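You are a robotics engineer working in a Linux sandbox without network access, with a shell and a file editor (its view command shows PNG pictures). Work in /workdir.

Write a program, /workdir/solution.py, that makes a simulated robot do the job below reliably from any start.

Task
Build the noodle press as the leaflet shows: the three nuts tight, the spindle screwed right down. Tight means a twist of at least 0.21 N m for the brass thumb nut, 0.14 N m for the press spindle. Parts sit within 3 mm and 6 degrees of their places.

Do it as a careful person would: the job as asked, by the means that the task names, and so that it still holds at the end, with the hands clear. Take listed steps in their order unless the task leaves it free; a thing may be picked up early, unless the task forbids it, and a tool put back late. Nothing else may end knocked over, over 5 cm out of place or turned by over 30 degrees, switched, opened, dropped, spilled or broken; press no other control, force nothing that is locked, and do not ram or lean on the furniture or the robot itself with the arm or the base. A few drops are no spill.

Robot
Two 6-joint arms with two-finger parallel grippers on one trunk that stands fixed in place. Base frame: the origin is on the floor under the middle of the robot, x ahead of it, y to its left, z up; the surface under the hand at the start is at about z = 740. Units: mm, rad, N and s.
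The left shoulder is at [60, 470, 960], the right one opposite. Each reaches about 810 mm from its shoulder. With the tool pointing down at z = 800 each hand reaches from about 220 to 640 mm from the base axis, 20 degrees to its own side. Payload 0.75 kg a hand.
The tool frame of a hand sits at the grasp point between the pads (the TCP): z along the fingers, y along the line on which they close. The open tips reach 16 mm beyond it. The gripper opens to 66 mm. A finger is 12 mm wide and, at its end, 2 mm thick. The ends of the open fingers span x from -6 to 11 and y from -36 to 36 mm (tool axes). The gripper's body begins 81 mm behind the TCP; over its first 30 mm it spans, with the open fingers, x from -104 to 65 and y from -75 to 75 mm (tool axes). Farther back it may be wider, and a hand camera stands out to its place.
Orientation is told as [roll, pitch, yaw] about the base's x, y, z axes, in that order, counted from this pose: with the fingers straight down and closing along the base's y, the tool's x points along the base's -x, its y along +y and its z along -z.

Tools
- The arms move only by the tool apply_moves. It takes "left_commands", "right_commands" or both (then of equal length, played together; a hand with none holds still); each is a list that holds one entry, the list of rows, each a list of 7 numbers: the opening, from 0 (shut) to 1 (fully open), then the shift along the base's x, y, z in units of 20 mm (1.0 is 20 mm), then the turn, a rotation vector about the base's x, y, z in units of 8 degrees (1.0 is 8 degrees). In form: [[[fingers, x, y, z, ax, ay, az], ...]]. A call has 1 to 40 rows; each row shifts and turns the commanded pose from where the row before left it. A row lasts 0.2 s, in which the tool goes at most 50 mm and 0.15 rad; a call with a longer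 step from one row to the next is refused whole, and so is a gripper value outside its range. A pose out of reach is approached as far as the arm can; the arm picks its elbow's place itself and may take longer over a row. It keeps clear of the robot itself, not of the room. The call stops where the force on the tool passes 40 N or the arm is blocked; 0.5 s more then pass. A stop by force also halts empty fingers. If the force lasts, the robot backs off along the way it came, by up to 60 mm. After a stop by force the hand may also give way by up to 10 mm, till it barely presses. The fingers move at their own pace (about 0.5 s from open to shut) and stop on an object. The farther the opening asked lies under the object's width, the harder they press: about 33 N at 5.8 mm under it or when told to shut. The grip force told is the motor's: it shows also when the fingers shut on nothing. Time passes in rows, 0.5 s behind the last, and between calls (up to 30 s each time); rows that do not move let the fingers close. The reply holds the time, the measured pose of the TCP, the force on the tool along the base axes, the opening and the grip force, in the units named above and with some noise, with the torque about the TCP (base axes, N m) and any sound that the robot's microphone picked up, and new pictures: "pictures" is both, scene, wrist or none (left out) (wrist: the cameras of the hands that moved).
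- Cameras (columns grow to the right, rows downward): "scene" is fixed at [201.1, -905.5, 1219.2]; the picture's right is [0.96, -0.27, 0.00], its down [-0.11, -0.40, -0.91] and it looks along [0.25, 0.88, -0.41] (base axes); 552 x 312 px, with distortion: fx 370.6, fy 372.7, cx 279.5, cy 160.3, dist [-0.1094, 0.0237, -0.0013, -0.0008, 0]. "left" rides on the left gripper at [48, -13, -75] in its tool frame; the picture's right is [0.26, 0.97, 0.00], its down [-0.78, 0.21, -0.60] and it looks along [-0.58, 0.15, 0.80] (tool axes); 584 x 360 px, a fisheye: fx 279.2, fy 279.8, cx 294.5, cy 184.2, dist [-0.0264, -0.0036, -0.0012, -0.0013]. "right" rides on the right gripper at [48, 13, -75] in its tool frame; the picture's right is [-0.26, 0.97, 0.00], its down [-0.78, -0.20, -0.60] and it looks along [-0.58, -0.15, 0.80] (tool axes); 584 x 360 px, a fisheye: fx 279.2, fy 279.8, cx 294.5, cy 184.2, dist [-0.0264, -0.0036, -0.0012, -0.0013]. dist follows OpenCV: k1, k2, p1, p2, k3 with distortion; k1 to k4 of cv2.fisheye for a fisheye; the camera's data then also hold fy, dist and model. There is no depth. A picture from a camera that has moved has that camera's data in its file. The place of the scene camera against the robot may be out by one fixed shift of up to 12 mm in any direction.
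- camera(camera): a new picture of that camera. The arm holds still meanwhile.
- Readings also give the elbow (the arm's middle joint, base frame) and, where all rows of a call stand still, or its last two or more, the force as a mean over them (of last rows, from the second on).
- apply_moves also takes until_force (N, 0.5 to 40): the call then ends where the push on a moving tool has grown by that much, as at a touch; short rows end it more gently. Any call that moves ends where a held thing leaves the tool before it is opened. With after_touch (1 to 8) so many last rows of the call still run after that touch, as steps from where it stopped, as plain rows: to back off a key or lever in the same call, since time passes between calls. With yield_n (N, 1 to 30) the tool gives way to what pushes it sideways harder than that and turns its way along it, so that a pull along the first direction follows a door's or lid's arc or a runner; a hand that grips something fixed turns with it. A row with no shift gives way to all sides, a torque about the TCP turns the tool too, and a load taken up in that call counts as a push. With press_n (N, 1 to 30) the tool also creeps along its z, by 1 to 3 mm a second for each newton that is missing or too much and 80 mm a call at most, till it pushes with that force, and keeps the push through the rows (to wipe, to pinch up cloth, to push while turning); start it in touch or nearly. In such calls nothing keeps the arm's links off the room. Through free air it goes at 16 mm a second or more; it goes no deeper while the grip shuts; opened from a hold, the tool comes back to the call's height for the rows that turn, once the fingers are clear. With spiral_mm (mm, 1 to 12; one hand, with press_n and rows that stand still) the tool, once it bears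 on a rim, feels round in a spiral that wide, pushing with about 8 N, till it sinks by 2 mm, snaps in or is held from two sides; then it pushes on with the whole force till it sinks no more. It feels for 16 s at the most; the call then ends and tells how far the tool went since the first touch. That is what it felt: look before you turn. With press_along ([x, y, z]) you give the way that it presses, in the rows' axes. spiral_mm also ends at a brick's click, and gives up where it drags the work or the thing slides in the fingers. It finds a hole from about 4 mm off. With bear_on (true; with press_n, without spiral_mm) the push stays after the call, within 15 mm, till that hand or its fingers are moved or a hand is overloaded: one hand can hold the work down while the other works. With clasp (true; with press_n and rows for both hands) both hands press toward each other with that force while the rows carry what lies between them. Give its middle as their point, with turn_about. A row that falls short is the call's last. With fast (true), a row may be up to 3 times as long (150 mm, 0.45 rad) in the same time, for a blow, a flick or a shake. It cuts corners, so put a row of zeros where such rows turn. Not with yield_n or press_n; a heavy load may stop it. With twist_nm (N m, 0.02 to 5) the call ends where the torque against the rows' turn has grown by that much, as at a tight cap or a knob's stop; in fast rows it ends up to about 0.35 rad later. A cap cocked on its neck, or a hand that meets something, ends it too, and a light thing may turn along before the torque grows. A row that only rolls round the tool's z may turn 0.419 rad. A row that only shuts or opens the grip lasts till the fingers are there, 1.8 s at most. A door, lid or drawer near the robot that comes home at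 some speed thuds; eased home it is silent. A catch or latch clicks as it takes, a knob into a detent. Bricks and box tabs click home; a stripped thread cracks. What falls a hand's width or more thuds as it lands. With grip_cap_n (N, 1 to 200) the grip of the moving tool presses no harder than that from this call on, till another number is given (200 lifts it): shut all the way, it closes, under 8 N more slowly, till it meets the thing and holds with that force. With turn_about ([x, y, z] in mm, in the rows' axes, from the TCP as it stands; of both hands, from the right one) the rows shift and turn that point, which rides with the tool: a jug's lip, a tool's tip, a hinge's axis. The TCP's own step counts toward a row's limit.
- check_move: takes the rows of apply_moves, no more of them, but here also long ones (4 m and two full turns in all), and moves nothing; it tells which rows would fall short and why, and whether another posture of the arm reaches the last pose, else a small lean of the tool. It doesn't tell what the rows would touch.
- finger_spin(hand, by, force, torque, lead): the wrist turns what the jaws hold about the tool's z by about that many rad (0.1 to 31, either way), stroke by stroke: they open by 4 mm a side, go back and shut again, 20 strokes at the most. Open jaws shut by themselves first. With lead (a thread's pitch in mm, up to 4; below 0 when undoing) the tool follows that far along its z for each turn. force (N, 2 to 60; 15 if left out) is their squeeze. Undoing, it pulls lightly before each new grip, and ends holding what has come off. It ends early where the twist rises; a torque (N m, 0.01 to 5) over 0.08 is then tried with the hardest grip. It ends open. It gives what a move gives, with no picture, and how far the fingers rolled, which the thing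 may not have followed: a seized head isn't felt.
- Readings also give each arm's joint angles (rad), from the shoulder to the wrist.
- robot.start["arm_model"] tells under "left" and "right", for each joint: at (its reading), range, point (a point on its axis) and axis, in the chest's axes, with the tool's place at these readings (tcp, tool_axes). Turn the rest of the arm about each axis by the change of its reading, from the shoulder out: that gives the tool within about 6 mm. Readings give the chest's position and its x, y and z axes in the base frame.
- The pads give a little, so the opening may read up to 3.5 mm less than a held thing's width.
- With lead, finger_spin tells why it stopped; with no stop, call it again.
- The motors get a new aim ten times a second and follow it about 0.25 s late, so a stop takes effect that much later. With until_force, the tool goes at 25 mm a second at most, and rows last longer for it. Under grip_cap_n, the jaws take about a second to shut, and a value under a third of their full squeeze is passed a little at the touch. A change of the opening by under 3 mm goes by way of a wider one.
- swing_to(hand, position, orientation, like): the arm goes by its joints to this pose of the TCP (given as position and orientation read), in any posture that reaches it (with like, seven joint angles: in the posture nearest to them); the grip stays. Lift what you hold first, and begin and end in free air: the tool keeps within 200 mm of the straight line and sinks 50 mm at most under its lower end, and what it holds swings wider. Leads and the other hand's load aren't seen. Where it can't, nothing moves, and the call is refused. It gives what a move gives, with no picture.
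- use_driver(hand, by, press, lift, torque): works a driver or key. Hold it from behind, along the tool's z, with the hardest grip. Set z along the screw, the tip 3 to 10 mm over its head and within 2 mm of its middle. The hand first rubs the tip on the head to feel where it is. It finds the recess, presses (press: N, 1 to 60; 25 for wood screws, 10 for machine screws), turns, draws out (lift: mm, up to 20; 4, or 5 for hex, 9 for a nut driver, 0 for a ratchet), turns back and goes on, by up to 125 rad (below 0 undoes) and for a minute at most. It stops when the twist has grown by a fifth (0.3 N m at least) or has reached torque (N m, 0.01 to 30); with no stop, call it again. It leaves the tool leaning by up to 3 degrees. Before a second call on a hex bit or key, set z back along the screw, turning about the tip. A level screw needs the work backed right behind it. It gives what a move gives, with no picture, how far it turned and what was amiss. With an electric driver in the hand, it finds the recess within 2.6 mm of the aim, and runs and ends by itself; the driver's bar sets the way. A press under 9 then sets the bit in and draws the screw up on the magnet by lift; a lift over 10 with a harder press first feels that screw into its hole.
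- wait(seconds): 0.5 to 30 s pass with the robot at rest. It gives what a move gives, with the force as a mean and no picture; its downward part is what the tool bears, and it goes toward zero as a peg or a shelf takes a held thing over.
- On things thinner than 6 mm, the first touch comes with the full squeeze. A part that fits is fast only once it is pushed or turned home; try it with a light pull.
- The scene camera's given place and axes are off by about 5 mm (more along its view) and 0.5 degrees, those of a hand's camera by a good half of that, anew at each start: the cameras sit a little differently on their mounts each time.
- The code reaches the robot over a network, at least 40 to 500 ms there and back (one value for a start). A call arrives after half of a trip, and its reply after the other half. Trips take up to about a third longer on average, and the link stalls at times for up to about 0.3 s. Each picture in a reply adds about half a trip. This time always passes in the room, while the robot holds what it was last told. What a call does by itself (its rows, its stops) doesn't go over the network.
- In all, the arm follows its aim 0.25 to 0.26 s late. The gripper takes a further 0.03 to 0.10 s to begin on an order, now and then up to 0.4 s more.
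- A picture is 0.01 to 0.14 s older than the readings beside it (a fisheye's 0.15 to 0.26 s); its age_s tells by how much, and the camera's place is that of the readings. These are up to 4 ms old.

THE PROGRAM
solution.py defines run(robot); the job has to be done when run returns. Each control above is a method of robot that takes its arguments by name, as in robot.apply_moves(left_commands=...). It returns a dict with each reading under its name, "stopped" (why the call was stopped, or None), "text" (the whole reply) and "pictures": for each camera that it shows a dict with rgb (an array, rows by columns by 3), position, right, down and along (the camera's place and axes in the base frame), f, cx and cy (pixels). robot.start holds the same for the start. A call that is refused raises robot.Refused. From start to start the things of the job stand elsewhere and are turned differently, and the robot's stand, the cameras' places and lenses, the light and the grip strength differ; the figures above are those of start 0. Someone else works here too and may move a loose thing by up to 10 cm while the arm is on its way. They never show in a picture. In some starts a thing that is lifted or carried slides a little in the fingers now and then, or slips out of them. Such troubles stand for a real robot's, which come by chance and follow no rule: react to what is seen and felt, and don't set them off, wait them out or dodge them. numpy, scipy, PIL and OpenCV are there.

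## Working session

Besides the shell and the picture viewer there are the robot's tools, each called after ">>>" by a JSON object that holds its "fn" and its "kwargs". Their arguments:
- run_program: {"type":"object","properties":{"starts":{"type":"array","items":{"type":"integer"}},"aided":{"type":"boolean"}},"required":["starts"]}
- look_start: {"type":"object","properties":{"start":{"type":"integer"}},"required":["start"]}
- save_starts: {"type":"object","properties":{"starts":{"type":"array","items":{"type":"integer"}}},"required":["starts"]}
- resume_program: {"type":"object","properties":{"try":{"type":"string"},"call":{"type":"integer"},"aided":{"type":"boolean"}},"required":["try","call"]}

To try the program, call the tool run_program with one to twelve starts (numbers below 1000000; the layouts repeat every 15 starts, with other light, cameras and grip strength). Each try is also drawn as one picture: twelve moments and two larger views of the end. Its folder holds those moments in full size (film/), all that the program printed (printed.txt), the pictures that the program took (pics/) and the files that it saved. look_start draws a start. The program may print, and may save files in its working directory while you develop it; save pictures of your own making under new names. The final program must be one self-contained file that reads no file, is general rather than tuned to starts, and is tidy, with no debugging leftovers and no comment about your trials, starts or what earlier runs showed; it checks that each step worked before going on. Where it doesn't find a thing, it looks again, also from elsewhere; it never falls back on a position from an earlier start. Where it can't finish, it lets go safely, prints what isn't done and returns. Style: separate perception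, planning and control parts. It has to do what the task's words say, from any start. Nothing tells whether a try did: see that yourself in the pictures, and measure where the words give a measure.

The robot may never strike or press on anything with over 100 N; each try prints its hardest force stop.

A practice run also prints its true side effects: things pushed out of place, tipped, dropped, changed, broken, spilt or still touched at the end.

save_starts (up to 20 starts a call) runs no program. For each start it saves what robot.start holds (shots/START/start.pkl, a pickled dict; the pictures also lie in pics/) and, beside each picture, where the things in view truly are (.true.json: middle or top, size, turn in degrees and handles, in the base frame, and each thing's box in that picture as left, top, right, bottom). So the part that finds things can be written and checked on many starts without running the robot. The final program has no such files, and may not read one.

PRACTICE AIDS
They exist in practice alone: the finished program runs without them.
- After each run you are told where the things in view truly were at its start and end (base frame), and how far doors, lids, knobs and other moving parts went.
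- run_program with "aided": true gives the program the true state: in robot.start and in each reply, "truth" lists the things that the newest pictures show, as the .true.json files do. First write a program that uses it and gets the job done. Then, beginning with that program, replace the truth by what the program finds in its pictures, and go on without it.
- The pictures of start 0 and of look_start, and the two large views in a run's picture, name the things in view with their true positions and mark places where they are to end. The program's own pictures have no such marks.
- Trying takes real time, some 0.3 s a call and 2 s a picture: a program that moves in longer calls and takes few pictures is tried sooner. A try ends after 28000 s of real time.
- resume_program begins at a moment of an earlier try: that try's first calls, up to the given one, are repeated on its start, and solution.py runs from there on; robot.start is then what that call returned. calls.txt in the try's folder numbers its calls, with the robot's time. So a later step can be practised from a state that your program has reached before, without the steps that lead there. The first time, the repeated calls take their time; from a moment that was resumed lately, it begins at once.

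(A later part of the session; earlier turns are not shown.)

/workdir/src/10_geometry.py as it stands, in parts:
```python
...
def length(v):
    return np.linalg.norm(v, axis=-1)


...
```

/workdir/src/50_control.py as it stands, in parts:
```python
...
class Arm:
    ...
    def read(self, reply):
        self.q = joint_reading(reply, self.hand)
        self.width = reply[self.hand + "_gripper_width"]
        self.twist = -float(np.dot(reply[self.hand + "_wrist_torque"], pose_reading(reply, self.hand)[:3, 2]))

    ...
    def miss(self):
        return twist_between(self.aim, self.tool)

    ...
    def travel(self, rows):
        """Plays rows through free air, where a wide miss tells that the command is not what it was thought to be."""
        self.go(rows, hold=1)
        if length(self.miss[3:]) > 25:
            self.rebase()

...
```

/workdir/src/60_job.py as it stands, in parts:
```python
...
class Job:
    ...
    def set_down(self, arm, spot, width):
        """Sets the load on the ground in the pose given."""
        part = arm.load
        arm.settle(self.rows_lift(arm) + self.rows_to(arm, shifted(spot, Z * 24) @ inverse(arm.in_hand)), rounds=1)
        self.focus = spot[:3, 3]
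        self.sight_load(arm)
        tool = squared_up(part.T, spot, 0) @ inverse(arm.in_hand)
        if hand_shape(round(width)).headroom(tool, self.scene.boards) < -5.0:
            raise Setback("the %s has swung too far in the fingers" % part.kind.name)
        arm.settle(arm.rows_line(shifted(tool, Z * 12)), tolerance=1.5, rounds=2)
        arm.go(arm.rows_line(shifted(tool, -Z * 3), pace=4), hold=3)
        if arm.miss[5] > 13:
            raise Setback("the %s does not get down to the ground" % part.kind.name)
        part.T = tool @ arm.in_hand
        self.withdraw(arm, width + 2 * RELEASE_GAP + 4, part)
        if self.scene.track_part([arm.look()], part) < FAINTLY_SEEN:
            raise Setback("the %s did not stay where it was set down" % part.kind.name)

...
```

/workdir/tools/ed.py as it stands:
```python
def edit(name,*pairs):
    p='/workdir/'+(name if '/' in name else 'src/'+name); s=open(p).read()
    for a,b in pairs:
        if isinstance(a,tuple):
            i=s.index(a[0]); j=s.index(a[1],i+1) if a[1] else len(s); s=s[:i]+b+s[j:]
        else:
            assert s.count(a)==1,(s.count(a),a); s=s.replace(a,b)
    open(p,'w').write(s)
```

```bash
cd /workdir && export OPENBLAS_NUM_THREADS=1 && python - <<'E'
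exec(open('/workdir/tools/ed.py').read())
edit('60_job.py',("self.scene.boards) < -5.0:","self.scene.boards) < -11.0:"))
edit('50_control.py',("if length(self.miss[3:]) > 25:","if length(self.miss[3:]) > 16:"))
E
cat src/10_geometry.py src/20_models.py
```

```text
# ======================================================================================
# Geometry: poses are 4 x 4 matrices, twists are (rotation vector, shift); mm and rad
# ======================================================================================

X, Y, Z = np.eye(3)
TURN = 2 * np.pi


def unit(v):
    v = np.asarray(v, float)
    return v / (np.linalg.norm(v, axis=-1, keepdims=True) + 1e-12)


def length(v):
    return np.linalg.norm(v, axis=-1)


def heading(v):
    return math.atan2(v[1], v[0])


def wrapped(angle, period=TURN):
    return (angle + period / 2) % period - period / 2


def rot_x(a):
    c, s = math.cos(a), math.sin(a)
    return np.array([[1, 0, 0], [0, c, -s], [0, s, c]])


def rot_y(a):
    c, s = math.cos(a), math.sin(a)
    return np.array([[c, 0, s], [0, 1, 0], [-s, 0, c]])


def rot_z(a):
    c, s = math.cos(a), math.sin(a)
    return np.array([[c, -s, 0], [s, c, 0], [0, 0, 1]])


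def rotation(vector):
    return cv2.Rodrigues(np.array(vector, float))[0]


def rotation_vector(R):
    return Rotation.from_matrix(R).as_rotvec()


def swing(a, b):
    """The shortest rotation that takes direction a to direction b."""
    axis = np.cross(a, b)
    angle = math.atan2(length(axis), np.dot(a, b))
    return rotation(angle * unit(axis if length(axis) > 1e-9 else np.cross(a, [0.6, 0.8, 0.1])))


def pose(R=np.eye(3), p=(0, 0, 0)):
    T = np.eye(4)
    T[:3, :3], T[:3, 3] = R, p
    return T


def inverse(T):
    return pose(T[:3, :3].T, -T[:3, 3] @ T[:3, :3])


def carried(T, points):
    return points @ T[:3, :3].T + T[:3, 3]


def shifted(T, shift):
    return pose(T[:3, :3], T[:3, 3] + shift)


def nudged(T, twist):
    """T turned about its own origin and shifted, both along the outer axes."""
    return pose(rotation(twist[:3]) @ T[:3, :3], T[:3, 3] + twist[3:])


def twist_between(A, B):
    """The twist for which nudged(A, twist) is B."""
    return np.r_[rotation_vector(B[:3, :3] @ A[:3, :3].T), B[:3, 3] - A[:3, 3]]


def tilt_of(T):
    return math.acos(min(1.0, max(-1.0, T[2, 2])))


def circle(count, phase=0.5):
    a = (np.arange(count) + phase) * TURN / count
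    return np.stack([np.cos(a), np.sin(a), 0 * a], 1)


def grid(*axes):
    return np.stack(np.meshgrid(*axes, indexing="ij"), -1).reshape(-1, len(axes)).astype(float)


def span(reach, step):
    """Steps to either side of zero."""
    count = int(reach / step + 1e-6)
    return np.arange(-count, count + 1) * step


# ======================================================================================
# The robot: arm kinematics and the shape of a hand
# ======================================================================================

HANDS = ("left", "right")
SIDE = {"left": 1, "right": -1}
SHOULDER = {hand: np.array([60.0, 470.0 * SIDE[hand], 960.0]) for hand in HANDS}
UPPER_ARM, ELBOW_BEND = math.hypot(300, 60), math.atan2(60, 300)
FOREARM, HAND_LENGTH = 300.0, 199.7
JOINT_RANGE = np.array([[-3.04, -1.8, 0.26, -3.04, -1.82, -3.04], [3.04, 1.215, 3.09, 3.04, 2.19, 3.04]])
WORKING_RANGE = np.array([[-2.0, -1.6, 0.56, -2.8, 0.28, -2.8], [2.0, 1.18, 2.9, 2.8, 2.0, 2.8]])
ROLL_LIMIT = 2.9
TOOL_DOWN = np.diag([-1.0, 1.0, -1.0])
FULL_OPENING = 66.0


def forward(hand, q):
    """Elbow, wrist and tool pose at the joint angles q."""
    s = -SIDE[hand]
    waist = rot_z(s * q[0])
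    elbow = SHOULDER[hand] + waist @ rot_y(q[1] + ELBOW_BEND)[:, 2] * UPPER_ARM
    fore = waist @ rot_y(q[1] + q[2])
    wrist = elbow + fore[:, 2] * FOREARM
    R = fore @ rot_z(s * q[3]) @ rot_y(q[4]) @ rot_z(s * q[5])
    return elbow, wrist, pose(R, wrist + R[:, 2] * HAND_LENGTH)


def backward(hand, T):
    """Joint angles for a tool pose with the elbow up, or None if it lies out of reach."""
    s = -SIDE[hand]
    w = T[:3, 3] - T[:3, 2] * HAND_LENGTH - SHOULDER[hand]
    d = math.sqrt(w @ w)
    if not 50 < d < UPPER_ARM + FOREARM - 0.01:
        return None
    q0, slope = heading(w), math.atan2(math.hypot(w[0], w[1]), w[2])
    q1 = slope - math.acos((UPPER_ARM ** 2 + d * d - FOREARM ** 2) / (2 * UPPER_ARM * d)) - ELBOW_BEND
    q2 = slope + math.acos((FOREARM ** 2 + d * d - UPPER_ARM ** 2) / (2 * FOREARM * d)) - q1
    M = (rot_z(q0) @ rot_y(q1 + q2)).T @ T[:3, :3]
    return np.array([s * q0, q1, q2, s * heading(M[:, 2]), tilt_of(M), s * math.atan2(M[2, 1], -M[2, 0])])


def within(limits, q):
    return q is not None and bool(((limits[0] <= q) & (q <= limits[1])).all())


def outward(hand, p, lean=0.0, roll=0.0):
    """Tool pose at p with the fingers leaning away from the shoulder."""
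    return pose(rot_z(heading(p - SHOULDER[hand])) @ rot_y(np.pi - lean) @ rot_z(roll), p)


def pose_reading(reply, hand):
    R = Rotation.from_euler("xyz", reply[hand + "_orientation"]).as_matrix() @ TOOL_DOWN
    return pose(R, reply[hand + "_position"])


def joint_reading(reply, hand):
    """The coarsely read joint angles, sharpened by the finer reading of the tool's pose."""
    q, weight = np.delete(np.array(reply[hand + "_joint angles"], float), 2), np.repeat([1 / 0.001, 1 / 0.2], 3)
    here = forward(hand, q)[2]
    J = np.stack([twist_between(here, forward(hand, q + d)[2]) for d in np.eye(6) * 1e-4], 1) * weight[:, None] / 1e-4
    return q + np.linalg.solve(J.T @ J + np.eye(6) / 0.003 ** 2, J.T @ (twist_between(here, pose_reading(reply, hand)) * weight))


def camera_pose(picture):
    u, _, vt = np.linalg.svd(np.array([picture["right"], picture["down"], picture["along"]], float).T)
    return pose(u @ vt, picture["position"])


class Calibration:
    """What lies between an arm's readings and the true places of its tool and camera.

    The values are six joint offsets, a shift of the shoulder and a twist of the camera on its mount.
    """

    def __init__(self, hand, start):
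        self.hand, self.picture = hand, start["pictures"][hand]
        self.values, self.expected = np.zeros(15), np.zeros(15)
        self.spread = np.r_[np.radians([1.2, 0.4, 0.4, 3, 2.2, 3]), 7, 5, 4, np.radians([0.3] * 3), 2.5, 2.5, 2.5]
        self.told_mount = inverse(pose_reading(start, hand)) @ camera_pose(self.picture)

    def tool(self, q, values=None):
        values = self.values if values is None else values
        return shifted(forward(self.hand, q + values[:6])[2], values[6:9])

    def joints(self, T):
        """The readings at which the tool truly has that pose, or None if it lies out of reach."""
        q = backward(self.hand, shifted(T, -self.values[6:9]))
        return q - self.values[:6] if within(JOINT_RANGE + self.values[:6], q) else None

    def mount(self, values=None):
        return nudged(self.told_mount, (self.values if values is None else values)[9:])

    def camera_slopes(self, q):
        """How the camera's pose changes with each of the values."""
        here = self.tool(q) @ self.mount()
        moved = [self.values + step for step in np.diag(self.spread * 0.01)]
        return np.stack([twist_between(here, self.tool(q, v) @ self.mount(v)) for v in moved], 1) / (self.spread * 0.01)


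FINGER_TIP, PAD_MIDDLE = 16.0, 3.0
FINGER_CORNERS = {"toe": (8.33, 0.43, 16.38), "heel": (-1.37, -0.1, 14.44), "back": (-27.66, 7.23, -58), "knee": (19.83, 27.61, -43)}
FINGER_EDGES = [("toe", "heel", 0.25, 0.75, 3), ("heel", "back", 0.04, 0.75, 24), ("toe", "knee", 0.06, 0.6, 20)]
FINGER_PIECES = [
    np.array([*FINGER_CORNERS.values(), (19.8, 5.5, -43), (-26, 30, -58), (23, 5.5, -58), (23, 30, -58)]),
    np.array([(19 + 8.5 * c, t, -49 + 8.5 * s) for c, s, _ in circle(8) for t in (5.5, 29)]),
    grid([-30, 23], [8, 35], [-85, -58]),
]
HAND_PIECES = [grid(*sides) for sides in (
    ([-38, 28], [-80, 80], [-105, -73]), ([35, 62], [-24, 24], [-98, -74]), ([-118, -75], [-26, 26], [-145, -98]),
    ([-75, -40], [-15, 15], [-140, -118]), ([-40, 20], [-35, 35], [-170, -100]), ([-45, 45], [-45, 45], [-245, -170]))]


def on_fingers(points, width):
    """Points given as (x, distance from the pad, z) on either finger, in the tool's frame."""
    return [(points + [0, width / 2, 0]) * [1, side, 1] for side in (1, -1)]


# ======================================================================================
# The things of the job: their shapes, and where they are
# ======================================================================================

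TABLE_Z, BOARD_Z = 740.0, 750.0
INSET, OUTSET = 0.2, 0.05
OUTWARDS = np.vstack([circle(12) + 2 * Z, circle(12) - 2 * Z])


def cone_span(start, way, radii, z, near, far):
    """The stretch of each ray, within near and far, that lies inside a cone about the z axis."""
    flare = (radii[1] - radii[0]) / (z[1] - z[0])
    radius, growth = radii[0] + flare * (start[:, 2] - z[0]), flare * way[:, 2]
    a = way[:, 0] ** 2 + way[:, 1] ** 2 - growth ** 2 + 1e-12
    b = start[:, 0] * way[:, 0] + start[:, 1] * way[:, 1] - radius * growth
    square = b * b - a * (start[:, 0] ** 2 + start[:, 1] ** 2 - radius ** 2)
    root = np.sqrt(np.maximum(square, 0))
    first, second = (-b - root) / a, (-b + root) / a
    enter = np.where((a > 0) | (growth > 0), first, -np.inf)
    leave = np.where((a > 0) | (growth <= 0), second, np.inf)
    return np.maximum(enter, near), np.where(square < 0, -np.inf, np.minimum(leave, far))


def steps_between(a, b, spacing, least=1):
    count = max(least, int(round(float(length(np.atleast_1d(np.subtract(b, a)))) / spacing)))
    return a + np.multiply.outer((np.arange(count) + 0.5) / count, np.subtract(b, a))


def ring(radius, z, spacing):
    return circle(max(8, int(TURN * radius / spacing))) * radius + [0, 0, z]


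class Tube:
    """A cylinder or cone about its own z axis, with a bore that ends at `floor`."""

    def __init__(self, radius, z, bore=0.0, floor=None, at=np.eye(4), ends=(0, 1)):
        self.radii, self.bores, self.z = np.ones(2) * radius, np.ones(2) * bore, z
        self.bore_z = (z[0] if floor is None else floor, z[1])
        self.at, self.back, self.ends = at, inverse(at), ends
        self.middle = carried(at, Z * np.mean(z))

    def edges(self, eye, spacing):
        eye = carried(self.back, eye)
        rims = [(r[i], z[i]) for r, z in ((self.radii, self.z), (self.bores, self.bore_z)) for i in self.ends if r[i]]
        points = [ring(r, z, spacing) for r, z in rims]
        tangents = [p[:, [1, 0, 2]] * [-1 / r, 1 / r, 0] for p, (r, _) in zip(points, rims)]
        height = self.z[1] - self.z[0]
        cosine = (self.radii[0] + (self.radii[1] - self.radii[0]) / height * (eye[2] - self.z[0])) / (length(eye[:2]) + 1e-9)
        if abs(cosine) < 1:
            along = max(spacing, spacing * length(eye) / (length(eye[:2]) + 1e-9))
            for side in (1, -1) if height > along / 2 else ():
                angle = heading(eye) + side * math.acos(cosine)
                low, high = (np.array([r * math.cos(angle), r * math.sin(angle), z]) for r, z in zip(self.radii, self.z))
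                points.append(steps_between(low, high, along))
                tangents.append(np.tile(unit(high - low), (len(points[-1]), 1)))
        return carried(self.at, np.vstack(points + [np.zeros((0, 3))])), np.vstack(tangents + [np.zeros((0, 3))]) @ self.at[:3, :3].T

    def hides(self, points, eye):
        start = carried(self.back, points)
        way = carried(self.back, eye) - start
        low, high = ((z - start[:, 2]) / (way[:, 2] + 1e-12) for z in (self.z[0] - OUTSET, self.z[1] + OUTSET))
        near, far = np.maximum(np.minimum(low, high), 0), np.minimum(np.maximum(low, high), 1)
        near, far = cone_span(start, way, self.radii - INSET, self.z, near, far)
        if not self.bores[1]:
            return far > near
        enter, leave = cone_span(start, way, self.bores + INSET, self.bore_z, near, far)
        lowest = start[:, 2] + np.minimum(near * way[:, 2], far * way[:, 2])
        floored = lowest < self.bore_z[0] - INSET if self.bore_z[0] > self.z[0] else False
        return (far > near) & ((enter > near) | (leave < far) | floored)

    def skin(self, spacing):
        walls = [(self.radii, self.z)] + [(self.bores, self.bore_z)] * int(self.bores[1] > 10)
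        rings = [rz for r, z in walls for rz in np.linspace((r[0], z[0]), (r[1], z[1]), 2 + int((z[1] - z[0]) / spacing))]
        faces = [(self.bores[0] * (self.bore_z[0] == self.z[0]), self.radii[0], self.z[0] - 0.1), (self.bores[1], self.radii[1], self.z[1] + 0.1)]
        rings += [(r, z) for inner, outer, z in faces for r in steps_between(inner, outer, spacing)]
        return carried(self.at, np.vstack([ring(r, z, spacing) for r, z in rings]))


class Block:
    """A box; its edges count only along the given axes."""

    def __init__(self, low, high, at=np.eye(4), axes=(0,)):
        self.low, self.high = np.array(low, float), np.array(high, float)
        self.at, self.back, self.axes = at, inverse(at), axes
        self.middle = carried(at, (self.low + self.high) / 2)

    def edges(self, eye, spacing):
        corners = grid(*zip(self.low, self.high))
        lines = [(c, axis) for axis in self.axes for c in corners if c[axis] == self.low[axis]]
        points = [steps_between(c, c + np.eye(3)[axis] * (self.high - self.low), spacing) for c, axis in lines]
        tangents = [np.tile(self.at[:3, axis], (len(p), 1)) for p, (_, axis) in zip(points, lines)]
        return carried(self.at, np.vstack(points)), np.vstack(tangents)

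    def hides(self, points, eye):
        start = carried(self.back, points)
        way = carried(self.back, eye) - start + 1e-12
        margin = np.array([INSET, INSET, -OUTSET])
        a, b = (self.low + margin - start) / way, (self.high - margin - start) / way
        return np.minimum(np.maximum(a, b).min(1), 1) > np.maximum(np.minimum(a, b).max(1), 0)

    def skin(self, spacing):
        low, high = self.low - 0.1 * Z, self.high + 0.1 * Z
        points = grid(*(np.linspace(a, b, 2 + int((b - a) / spacing)) for a, b in zip(low, high)))
        return carried(self.at, points[((points == low) | (points == high)).any(1)])


class Kind:
    """A sort of thing: its solids about the middle of its underside, and its symmetry.

    `spokes` tells how often it repeats about its axis (0: it is round), `either_way` that both ends are alike,
    and `rests` at which tilts (degrees) it can lie on a table.
    """

    def __init__(self, name, solids, colour, count=1, spokes=0, either_way=False, rests=(0,), grain=3.5):
        self.name, self.solids, self.colour, self.count, self.rests = name, solids, colour, count, rests
        self.spokes, self.either_way = spokes, either_way
        skins = [solid.skin(grain) for solid in solids]
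        self.skin, self.pieces = np.vstack(skins), [skin[np.unique((skin @ OUTWARDS.T).argmax(0))] for skin in skins]
        self.hull = self.skin[ConvexHull(self.skin).vertices]
        self.height, self.radius = self.skin[:, 2].max() - 0.1, length(self.skin[:, :2]).max()
        self.middle = Z * self.height / 2
        self.reach = length(self.skin - self.middle).max()

    def edges(self, eye, angle):
        """Points on the edges, about that angle apart as seen from the eye, and their tangents."""
        points, tangents = zip(*(solid.edges(eye, angle * max(60.0, length(solid.middle - eye))) for solid in self.solids))
        return np.vstack(points), np.vstack(tangents)

    def hides(self, points, eye):
        return np.any([solid.hides(points, eye) for solid in self.solids], 0)


ROD_CIRCLE, ROD_TOP, FOOT_RADIUS, FOOT_HEIGHT = 70.5, 149.4, 95.0, 13.0
SPOKES = [pose(rot_z(a)) for a in np.radians([90, 210, 330])]
RODS = [spoke @ pose(p=X * ROD_CIRCLE) for spoke in SPOKES]

FOOT = Kind("press foot", [Tube(FOOT_RADIUS, (0, FOOT_HEIGHT)), Tube(38.2, (FOOT_HEIGHT + 0.1, 15), 35.7, ends=(1,))]
            + [Tube(4, (FOOT_HEIGHT + 0.1, 95), at=rod, ends=(0,)) for rod in RODS]
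            + [Tube(4, (95, 147.3), at=rod, ends=()) for rod in RODS]
            + [Tube(3.25, (147.4, ROD_TOP), at=rod, ends=(1,)) for rod in RODS], "any", spokes=3, grain=5)
DISH = Kind("catch dish", [Tube((33.5, 44.4), (0, 23), (32.5, 41.9), floor=2.4)], "any", rests=(0, 180))
LONG_SLEEVE = Kind("long steel sleeve", [Tube(9.05, (0, 60), 4.6)], "any", 3, either_way=True, rests=(0, 90))
HOLDER = Kind("red cup holder", [Tube(39.2, (0, 8), 29.7)] + [Tube(13, (0, 8), 4.7, at=rod) for rod in RODS]
              + [Block((36, -8.8, 0), (63, 8.8, 8), spoke) for spoke in SPOKES], "red", spokes=3, either_way=True)
CUP = Kind("brass cup", [Tube(27.7, (0, 50), 25.4, floor=3), Tube(33.3, (28, 32), 27.65)], "brass", rests=(0, 79, 107, 180))
PISTON = Kind("piston", [Tube(24.55, (0, 12)), Tube(8, (12.1, 62))], "any", rests=(0, 108))
SHORT_SLEEVE = Kind("short black sleeve", [Tube(9.25, (0, 45), 4.6)], "dark", 3, either_way=True, rests=(0, 90))
BRIDGE = Kind("blue bridge", [Tube(15.15, (0, 24), 6.3)] + [Tube(13.1, (0, 9), 4.5, at=rod) for rod in RODS]
              + [Block((11, -8.9, 0), (63, 8.9, 9), spoke) for spoke in SPOKES], "blue", spokes=3, rests=(0, 180))
NUT = Kind("brass thumb nut", [Tube(14.5, (4, 15), 4.15), Tube(9, (0, 3.9), 4.15, ends=(0,))], "brass", 3, rests=(0, 90, 180))
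SPINDLE = Kind("press spindle", [Tube(4.8, (0, 15), ends=(0,)), Tube(5.8, (15, 28), ends=()), Tube(10.9, (28, 63)), Tube(10.1, (63.1, 64), ends=(1,)),
                                 Tube(6.5, (-50, 50), at=pose(rot_x(np.pi / 2), Z * 53.6))], "any", spokes=2, rests=(0, 86, 180))
PARTS = [DISH, LONG_SLEEVE, HOLDER, CUP, PISTON, SHORT_SLEEVE, BRIDGE, NUT, SPINDLE]
SLEEVES = [LONG_SLEEVE, SHORT_SLEEVE]
SNUG_PARTS = [*SLEEVES, HOLDER, BRIDGE]

BOARD_HALF = np.array([165.0, 140.0])
BOARD = Kind("parts board", [Block((*-BOARD_HALF, 0), (*BOARD_HALF, BOARD_Z - TABLE_Z), axes=(0, 1))], "wood", spokes=2, grain=30)
PEGS = Kind("pegs", [Tube(3, (10, 22), at=pose(p=p)) for p in grid([-55, -120], [-20, 40, 100], [0])], "wood")
STAND = Kind("spindle stand", [Tube(12, (10, 32), 5.5, at=pose(p=(85, 95, 0)))], "wood")
LEAFLET = Kind("leaflet", [Block((0, -210, -1), (297, 210, 0), pose(rot_y(-1.085)), axes=(0, 1))], "paper", grain=12)
LEAFLET.pieces = [np.vstack([LEAFLET.skin[::7], grid([0, 140], np.linspace(-210, 210, 9), [0])])]
ROBOT_STAND = Kind("robot's stand", [Block((120, -560, 790), (165, 560, 840))]
                   + [Tube(90, (840, 930), at=pose(p=SHOULDER[hand] * [1, 1, 0])) for hand in HANDS], "dark", grain=15)

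FLAT = np.array([1e-4, 1e-4, 0.05, 2.0, 2.0, 0.05])


class Thing:
    """One thing, with its pose. Riders are the parts that have been mounted on it."""

    def __init__(self, kind, T, spread=FLAT):
        self.kind, self.T, self.riders = kind, T, []
        self.expect(spread)

    def expect(self, spread, frame=None):
        """Takes the pose as right within the spread, a twist about the frame's origin in the frame's axes."""
        frame = pose(p=self.T[:3, 3]) if frame is None else frame
        lever = np.block([[np.eye(3), np.zeros((3, 3))], [np.cross(np.eye(3), frame[:3, 3] - self.T[:3, 3]).T, np.eye(3)]])
        self.expected, self.firmness = self.T, np.kron(np.eye(2), frame[:3, :3].T) @ lever / np.array(spread)[:, None]

    def move_to(self, T):
        for rider in self.riders:
            rider.T = T @ inverse(self.T) @ rider.T
        self.T = T

    @property
    def group(self):
        return [self] + self.riders

    @property
    def middle(self):
        return carried(self.T, self.kind.middle)

    @property
    def skin(self):
        return carried(self.T, self.kind.skin)

    def hides(self, points, eye):
        back = inverse(self.T)
        return self.kind.hides(carried(back, points), carried(back, eye))
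```

```bash
cd /workdir && cat src/30_view.py src/31_sweep.py src/32_ground.py
```

```text
# ======================================================================================
# Perception: pictures, and fitting shapes to their edges
# ======================================================================================

def sampled(image, pixels, border=cv2.BORDER_CONSTANT):
    """The image's values at an array of (column, row) pairs."""
    flat = np.asarray(pixels, np.float32).reshape(-1, 2)
    padded = np.resize(flat, (len(flat) // 1024 + 1, 1024, 2)) if len(flat) > 1024 else np.resize(flat, (1, len(flat) + 1, 2))
    values = cv2.remap(image, padded, None, cv2.INTER_LINEAR, borderMode=border)
    return values.reshape(-1, *image.shape[2:])[:len(flat)].reshape(np.shape(pixels)[:-1] + image.shape[2:])


def blurred(image, sigma):
    return cv2.GaussianBlur(image, (0, 0), sigma)


def ramp(values, zero, one):
    return np.clip((values - zero) / (one - zero), 0, 1)


class View:
    """A picture from a hand's camera. Its twist is the part of its pose that the calibration does not explain."""

    SPREAD = np.array([0.003, 0.003, 0.003, 0.9, 0.9, 0.9])

    def __init__(self, picture, calibration, q, width):
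        self.rgb = np.asarray(picture["rgb"])
        self.focus, self.centre = np.array([picture["f"], picture["fy"]]), np.array([picture["cx"], picture["cy"]])
        self.distortion = np.array(picture["dist"])
        self.calibration, self.q, self.width = calibration, q, width
        self.twist = np.zeros(6)
        self.place()

    def place(self):
        self.pose = nudged(self.calibration.tool(self.q) @ self.calibration.mount(), self.twist)
        self.eye = self.pose[:3, 3]

    @property
    def tool(self):
        return self.pose @ inverse(self.calibration.mount())

    def project(self, points, camera=None):
        camera = self.pose if camera is None else camera
        local = (points - camera[:3, 3]) @ camera[:3, :3]
        radius = np.hypot(local[..., 0], local[..., 1]) + 1e-9
        angle = np.arctan2(radius, local[..., 2])
        square, k = np.minimum(angle, 1.4) ** 2, self.distortion
        bent = angle * (1 + square * (k[0] + square * (k[1] + square * (k[2] + square * k[3]))))
        return local[..., :2] * (bent / radius)[..., None] * self.focus + self.centre

    def slopes(self, points, camera=None):
        """The points' pixels, and how these move per mm along each axis."""
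        pixels = self.project(points + np.vstack([np.zeros(3), np.eye(3) * 0.01])[:, None], camera)
        return pixels[0], np.moveaxis(pixels[1:] - pixels[0], 0, -1) / 0.01

    def clear(self):
        """255 where the picture shows the room, 0 on the fingers and beyond the lens's circle."""
        rows, columns = self.rgb.shape[:2]
        mask = np.zeros((rows, columns), np.uint8)
        cv2.circle(mask, (columns // 2, rows // 2), int(0.485 * columns), 255, -1)
        for piece in FINGER_PIECES:
            for corners in on_fingers(piece, self.width):
                points = np.linspace(corners[:, None], corners[None], 7).reshape(-1, 3)
                cv2.fillConvexPoly(mask, cv2.convexHull(self.project(points, self.calibration.mount()).astype(np.int32)), 0)
        return cv2.erode(mask, np.ones((5, 5), np.uint8), borderValue=0)

    def shows(self, pixels):
        return sampled(self.clear, pixels) == 255

    def white(self):
        """The brightness of well-lit ground."""
        return max(40.0, float(np.percentile(self.rgb[..., 1][self.clear > 0], 80)))

    def smooth(self):
        return blurred(self.rgb.astype(np.float32), 0.6)

    def grain(self):
        """The edges in the picture: their direction as a doubled angle, at a length that saturates with contrast."""
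        image = blurred(np.sqrt(self.rgb.astype(np.float32) / self.white + 0.04), 0.9)
        gx, gy = (cv2.Sobel(image, -1, *order) / 8 for order in ((1, 0), (0, 1)))
        xx, yy, xy = (gx * gx).sum(2), (gy * gy).sum(2), (gx * gy).sum(2)
        field = np.stack([xx - yy, 2 * xy], -1) / (xx + yy + 0.022 ** 2)[..., None]
        return field * (self.clear > 0)[..., None]

    def unhidden(self, points, blockers):
        """Which of the points are in the picture, with none of the blockers before them."""
        seen = self.shows(self.project(points))
        rays = unit(points - self.eye)
        for blocker in blockers:
            offset = blocker.middle - self.eye
            near = seen & (offset @ offset - (rays @ offset) ** 2 < blocker.kind.reach ** 2)
            if near.any():
                seen[near] = ~blocker.hides(points[near], self.eye)
        return seen

    def edges(self, thing, blockers=(), spacing=5.0):
        """Points on the edges of a thing and its snug riders that the picture should show, with their tangents."""
        points, tangents = [], []
        for part in [thing] + [rider for rider in thing.riders if rider.kind in SNUG_PARTS]:
            p, t = part.kind.edges(carried(inverse(part.T), self.eye), spacing / self.focus[0] * (2.5 if part.kind is BOARD else 1))
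            points.append(carried(part.T, p))
            tangents.append(t @ part.T[:3, :3].T)
        points, tangents = np.vstack(points), np.vstack(tangents)
        seen = self.unhidden(points, {*thing.group, *blockers})
        return points[seen], tangents[seen]


@functools.lru_cache(maxsize=32)
def blank_view(calibration, width):
    return View(calibration.picture, calibration, np.ones(6), width)


def preview(calibration, tool, width):
    """A view that tells what a hand's camera would show at a tool pose."""
    view = blank_view(calibration, round(width))
    view.pose = tool @ calibration.mount()
    view.eye = view.pose[:3, 3]
    return view


def edge_normals(slopes, tangents):
    along = unit(np.einsum("nij,nj->ni", slopes, tangents))
    return np.stack([-along[:, 1], along[:, 0]], 1)


def profiles(image, pixels, normals, offsets):
    """The image across each edge point, averaged a little along the edge."""
    line = pixels[:, None] + normals[:, None] * offsets[:, None]
    along = (normals[:, ::-1] * [1, -1])[:, None]
    return sampled(image, np.stack([line - 1.2 * along, line, line + 1.2 * along]), cv2.BORDER_REPLICATE).mean(0)


def nearest_edges(image, pixels, normals, sigma, faint):
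    """How far along its normal each point lies from the likeliest edge near it, and how clear that edge is."""
    offsets = span(max(2, 2.5 * sigma) + 1, 0.5)
    values = profiles(image, pixels, normals, offsets)
    slope = length(values[:, 2:] - values[:, :-2])
    before, here, after = slope[:, :-2], slope[:, 1:-1], slope[:, 2:]
    merit = ((here >= after) & (here > before)) * here / (here + 4 * faint) * np.exp(-0.5 * (offsets[2:-2] / sigma) ** 2)
    best = np.arange(len(pixels)), merit.argmax(1)
    fraction = (before[best] - after[best]) / np.minimum(before[best] - 2 * here[best] + after[best], -1e-6)
    clarity = (merit[best] > 0) * here[best] ** 2 / (here[best] ** 2 + (2 * faint) ** 2)
    return offsets[2:-2][best[1]] + np.clip(fraction / 4, -0.5, 0.5), clarity


def edge_gaps(view, thing, pixels, normals, sigma):
    return nearest_edges(view.smooth, pixels, normals, sigma, 0.02 * view.white)


def adjust(views, things, sigmas, blockers=(), cameras=True, calibrations=(), gaps=edge_gaps):
    """Moves the things, and if wished the cameras and calibrations, till the edges in the views agree with them.

    Each sigma gives one round, in which edges are sought about that many pixels off. Returns the share of each
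    thing's edge points that met an edge, and their number.
    """
    blocks, size = {}, 0
    for owner in [*things, *(views if cameras else ()), *calibrations]:
        blocks[owner] = np.arange(size, size + (15 if owner in calibrations else 6))
        size += len(blocks[owner])
    levers = {view: view.calibration.camera_slopes(view.q) for view in views if view.calibration in blocks}
    for count, sigma in enumerate(sigmas):
        if count % 3 == 0:
            edges = {(view, thing): (*view.edges(thing, blockers), inverse(thing.T)) for view in views for thing in things}
        H, b = np.zeros((size, size)), np.zeros(size)
        met = {thing: np.zeros(2) for thing in things}
        for (view, thing), (points, tangents, back) in edges.items():
            if len(points) < 4:
                continue
            moved = thing.T @ back
            points = carried(moved, points)
            pixels, slopes = view.slopes(points)
            normals = edge_normals(slopes, tangents @ moved[:3, :3].T)
            gap, clarity = gaps(view, thing, pixels, normals, sigma)
            met[thing] += (clarity * np.exp(-0.5 * (gap / 1.2) ** 2)).sum(), len(points)
            weight = clarity / (1 + (gap / (0.6 * sigma)) ** 2) / (0.4 + 0.2 * sigma) ** 2
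            pull = np.einsum("ni,nij->nj", normals, slopes)
            columns = {thing: np.hstack([np.cross(points - thing.T[:3, 3], pull), pull])}
            if cameras:
                columns[view] = -np.hstack([np.cross(points - view.eye, pull), pull])
            if view in levers:
                columns[view.calibration] = columns[view] @ levers[view]
            A, index = np.hstack(list(columns.values())), np.concatenate([blocks[owner] for owner in columns])
            H[np.ix_(index, index)] += A.T @ (A * weight[:, None])
            b[index] += A.T @ (weight * gap)
        for owner, index in blocks.items():
            if owner in things:
                firmness, off = owner.firmness, twist_between(owner.expected, owner.T)
            elif owner in calibrations:
                firmness, off = np.diag(1 / owner.spread), owner.values - owner.expected
            else:
                firmness, off = np.diag(1 / (View.SPREAD * max(1.0, sigma / 3))), owner.twist
            H[np.ix_(index, index)] += firmness.T @ firmness
            b[index] -= firmness.T @ firmness @ off
        step = np.linalg.solve(H, b)
        for thing in things:
            thing.move_to(nudged(thing.T, step[blocks[thing]]))
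        for calibration in calibrations:
            calibration.values = calibration.values + step[blocks[calibration]]
        for view in views if cameras else ():
            view.twist = view.twist + step[blocks[view]]
            view.place()
    return {thing: (hits / (total + 8), total) for thing, (hits, total) in met.items()}


def calibrate_mount(views):
    """Finds how a camera sits on its hand from the outline of the open fingers."""
    view, calibration = views[0], views[0].calibration
    brightest = blurred(np.sort([v.rgb for v in views], 0)[-2].astype(np.float32), 0.6)
    points, tangents = [], []
    for first, second, start, end, count in FINGER_EDGES:
        for a, b in on_fingers(np.array([FINGER_CORNERS[first], FINGER_CORNERS[second]]), view.width):
            points.append(a + np.linspace(start, end, count)[:, None] * (b - a))
            tangents.append(np.tile(unit(b - a), (count, 1)))
    points, tangents = np.vstack(points), np.vstack(tangents)
    fits, firmness = [], calibration.spread[9:] ** -2
    for shift in [np.zeros(3), *grid(*[(-3.5, 3.5)] * 3)]:
        twist = np.r_[0, 0, 0, shift]
        for sigma in (10, 8, 6, 4, 3, 2, 1.5, 1, 1):
            mount = nudged(calibration.told_mount, twist)
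            pixels, slopes = view.slopes(points, mount)
            normals = edge_normals(slopes, tangents)
            gap, clarity = nearest_edges(brightest, pixels, normals, sigma, 8.0)
            weight = clarity / (1 + (gap / sigma) ** 2) / 0.5 ** 2
            pull = np.einsum("ni,nij->nj", normals, slopes)
            A = -np.hstack([np.cross(points - mount[:3, 3], pull), pull])
            twist = twist + np.linalg.solve(A.T @ (A * weight[:, None]) + np.diag(firmness), A.T @ (weight * gap) - firmness * twist)
        fits.append((np.mean(clarity * np.exp(-gap ** 2)), twist))
    quality, twist = max(fits, key=lambda fit: fit[0])
    calibration.values[9:] = calibration.expected[9:] = twist
    calibration.spread[9:] = np.repeat([0.001, 0.15], 3)
    return quality


def sweep(views, thing, shifts, blockers=(), spacing=6.0):
    """How well the views' edges agree with the thing at each shift from its pose, from 0 to 1."""
    total, count = np.zeros(len(shifts)), 20
    for view in views:
        points, tangents = view.edges(thing, blockers, spacing)
        if len(points) > 3:
            pixels, slopes = view.slopes(points)
            nx, ny = edge_normals(slopes, tangents).T
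            field = sampled(view.grain, pixels + (shifts @ slopes.reshape(-1, 3).T).reshape(len(shifts), -1, 2))
            total += field.reshape(len(shifts), -1) @ np.stack([nx * nx - ny * ny, 2 * nx * ny], 1).ravel()
            count += len(points)
    return total / count


def edge_tally(views, thing, blockers):
    """How much of the thing's edges the views bear out, and how much there is of them; edges that coincide count once."""
    tally = np.zeros(2)
    for view in views:
        points, tangents = view.edges(thing, blockers, 1.5)
        if len(points) > 3:
            pixels, slopes = view.slopes(points)
            nx, ny = edge_normals(slopes, tangents).T
            agreement = (sampled(view.grain, pixels) * np.stack([nx * nx - ny * ny, 2 * nx * ny], 1)).sum(1)
            weights = 1 / np.exp(-0.5 * (length(pixels[:, None] - pixels) / 1.8) ** 2).sum(1)
            tally += agreement @ weights, weights.sum()
    return tally


def move_to_best(views, thing, poses, shifts, blockers=(), spacing=6.0, doubt=0.0):
    """Moves the thing to whichever of the poses, each tried at all shifts, fits best; doubt is taken off the scores."""
    scores = []
    for T in poses:
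        thing.move_to(T)
        scores.append(sweep(views, thing, shifts, blockers, spacing))
    which, shift = np.unravel_index(np.argmax(np.array(scores) - doubt), (len(poses), len(shifts)))
    thing.move_to(shifted(poses[which], shifts[shift]))


# ======================================================================================
# Perception: the foot and the boards, which also calibrate the arms
# ======================================================================================

WORK_LOW, WORK_HIGH = np.array([170.0, -700.0]), np.array([760.0, 580.0])
DISC = Kind("foot's disc", FOOT.solids[:1], "iron", grain=30)
WOOD_HUE = (0.37, 0.03)


class Plan:
    """A grid over the table, on which the views can be laid over each other."""

    def __init__(self, cell, low=WORK_LOW, high=WORK_HIGH):
        axes = [np.arange(a, b, cell) for a, b in zip(low, high)]
        self.cell, self.xy = cell, grid(*axes).reshape(len(axes[0]), len(axes[1]), 2)

    def at(self, z):
        return np.dstack([self.xy, np.full(self.xy.shape[:2], z)])

    def mosaic(self, views, images, z):
        """The mean of one image for each view at height z; near views count more."""
        points, total, weights = self.at(z), 0.0, 0.0
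        for view, image in zip(views, images):
            pixels = view.project(points)
            weight = view.shows(pixels) * np.minimum(1, 350 / length(points - view.eye)) ** 3
            total, weights = total + sampled(image, pixels) * weight, weights + weight
        return (total / (weights + 0.3)).astype(np.float32)

    def peak(self, values):
        return self.xy.reshape(-1, 2)[np.argmax(values)]


def hues(colours, view):
    """How warm, how greenish and how light each of a view's colours is."""
    red, green, blue = np.moveaxis(colours / view.white + 0.03, -1, 0)
    return np.stack([np.log(red / blue), np.log(green / np.sqrt(red * blue)), np.maximum(red, np.maximum(green, blue))], -1)


def on_boards(boards, points, margin=0.0):
    """Which of the points lie over a board that is widened by the margin."""
    local = [carried(inverse(board.T), points)[..., :2] for board in boards]
    return np.any([(abs(p) < BOARD_HALF + margin).all(-1) for p in local], 0)


def balance(views, boards=()):
    """Notes in each view the hue that bare table has there; without boards, one rough hue for all the views."""
    points, found = Plan(10, (250, -640), (640, 520)).at(TABLE_Z + 5).reshape(-1, 3), []
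    for view in views:
        pixels = view.project(points)
        values = hues(sampled(view.smooth, pixels), view)
        if boards:
            values[on_boards(boards, points), :2] -= WOOD_HUE
        found.append(values[view.shows(pixels) & (values[:, 2] > 0.65), :2])
    overall = np.percentile(np.vstack(found + [[(0.3, 0.06)]]), 50 if boards else 30, axis=0)
    for view, values in zip(views, found):
        view.table_hue = np.median(values, 0) if boards and len(values) > 40 else overall


def likeness(colours, view, material):
    """How much each of a view's colours looks like a material, from 0 to 1."""
    warm, greenish, light = np.moveaxis(hues(colours, view) - [*view.table_hue, 0], -1, 0)
    tests = {
        "iron": lambda: ramp(light, 0.78, 0.48),
        "dark": lambda: ramp(light, 0.62, 0.38),
        "wood": lambda: ramp(warm, 0.08, 0.35) * ramp(light, 0.4, 0.55),
        "red": lambda: ramp(greenish, -0.09, -0.24),
        "blue": lambda: ramp(warm, -0.35, -0.6),
        "brass": lambda: np.maximum(ramp(greenish, 0.09, 0.22), ramp(colours[..., 1] / view.white, 1.1, 1.25)),
        "paper": lambda: ramp(warm, -0.04, -0.14) * ramp(light, 0.38, 0.62),
        "any": lambda: np.ones_like(light),
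    }
    return tests[material]().astype(np.float32)


def outline_gaps(maps):
    """A measure for `adjust` that seeks the step into a region, which carries from far off."""

    def gaps(view, thing, pixels, normals, sigma):
        outwards = np.sign(((pixels - view.project(thing.middle)) * normals).sum(1))
        width = int(4 + sigma / 2)
        offsets = span(2.5 * sigma + width, 1.0)
        values = np.cumsum(profiles(maps[view, thing.kind], pixels, normals * outwards[:, None], offsets), 1)
        shown = np.cumsum(~view.shows(pixels[:, None] + (normals * outwards[:, None])[:, None] * offsets[:, None]), 1)
        step = (2 * values[:, width:-width] - values[:, :-2 * width] - values[:, 2 * width:]) / width
        step *= shown[:, 2 * width:] == shown[:, :-2 * width]
        best = (step * np.exp(-0.5 * (offsets[width:-width] / (1.5 * sigma)) ** 2)).argmax(1)
        return (offsets[width:-width][best] + 0.5) * outwards, ramp(step[np.arange(len(best)), best], 0.15, 0.5) * 0.3

    return gaps


def find_ground(views):
    """Finds the foot and the two boards, and calibrates the arms on them."""
    calibrations = list({view.calibration: None for view in views})
    for calibration in calibrations:
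        balance([view for view in views if view.calibration is calibration])
    maps = {(view, kind): likeness(view.smooth, view, kind.colour) for view in views for kind in (DISC, BOARD)}
    plan = Plan(5)
    dark, wood = (plan.mosaic(views, [maps[view, kind] for view in views], BOARD_Z) for kind in (DISC, BOARD))
    radius = length(grid(span(140, 5), span(140, 5))).reshape(57, 57)
    template = (radius < 80) / (radius < 80).sum() - (radius > 110) * (radius < 140) / ((radius > 110) * (radius < 140)).sum()
    centre = plan.peak(cv2.filter2D(dark, -1, template) * (plan.xy[..., 0] > 280) * (abs(plan.xy[..., 1]) < 400))
    loose = np.array([1e-4, 1e-4, 0.15, 40, 40, 0.05])
    disc = Thing(DISC, pose(p=(*centre, TABLE_Z)), loose)
    cover = cv2.boxFilter(wood, -1, tuple((BOARD_HALF[::-1] * 2 / plan.cell).astype(int).tolist()), borderType=cv2.BORDER_CONSTANT)
    boards = [Thing(BOARD, pose(p=(*plan.peak(cover * (side * (plan.xy[..., 1] - centre[1]) > 150)), TABLE_Z)), loose) for side in (1, -1)]
    adjust(views, [disc, *boards], (20, 20, 16, 12, 10, 8, 6, 5, 4, 3, 2), calibrations=calibrations, gaps=outline_gaps(maps))
    poses = [disc.T @ pose(rot_z(a)) for a in np.radians(np.arange(0, 120, 2.0))]
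    foot = Thing(FOOT, disc.T)
    move_to_best(views, foot, poses, grid(span(1.5, 1.5), span(1.5, 1.5), [0]), spacing=14)
    foot.expect(loose)
    adjust(views, [foot, *boards], (3, 2, 1.5, 1.2, 1, 1), calibrations=calibrations)
    balance(views, boards)
    return foot, boards


def find_table_edge(views):
    """The x at which the table begins: where the light rises most sharply all along."""
    plan = Plan(3, (110, -500), (340, 450))
    light = plan.mosaic(views, [np.minimum(view.smooth[..., 1] / view.white, 1) for view in views], TABLE_Z)
    return plan.xy[np.argmax(np.median(light[3:] - light[:-3], 1)) + 1, 0, 0]


def find_leaflet(views, boards):
    """Finds the leaflet, which leans back behind the gap between the boards."""
    maps = {(view, LEAFLET): likeness(view.smooth, view, LEAFLET.colour) for view in views}
    between = np.mean([board.middle for board in boards], 0)
    plan = Plan(5, (between[0] + 120, between[1] - 300), (between[0] + 420, between[1] + 300))
    paper = plan.mosaic(views, [maps[view, LEAFLET] for view in views], BOARD_Z)
    step = np.outer(np.sign(span(30, 5)), np.ones(81))
    base = plan.peak(cv2.filter2D(paper, -1, step, borderType=cv2.BORDER_REPLICATE) * (abs(plan.xy[..., 1] - between[1]) < 100))
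    fits = {}
    for start in [base, *(between[:2] + [ahead, 0] for ahead in (200, 240, 280))]:
        leaflet = Thing(LEAFLET, pose(p=(*start, TABLE_Z)), [1e-4, 1e-4, 0.15, 30, 30, 0.05])
        adjust(views, [leaflet], (16, 12, 10, 8, 6, 4, 3, 2), cameras=False, gaps=outline_gaps(maps))
        fits[leaflet] = adjust(views, [leaflet], (3, 2, 1.5), cameras=False)[leaflet][0]
        if fits[leaflet] > 0.5:
            break
    return max(fits, key=fits.get)
```

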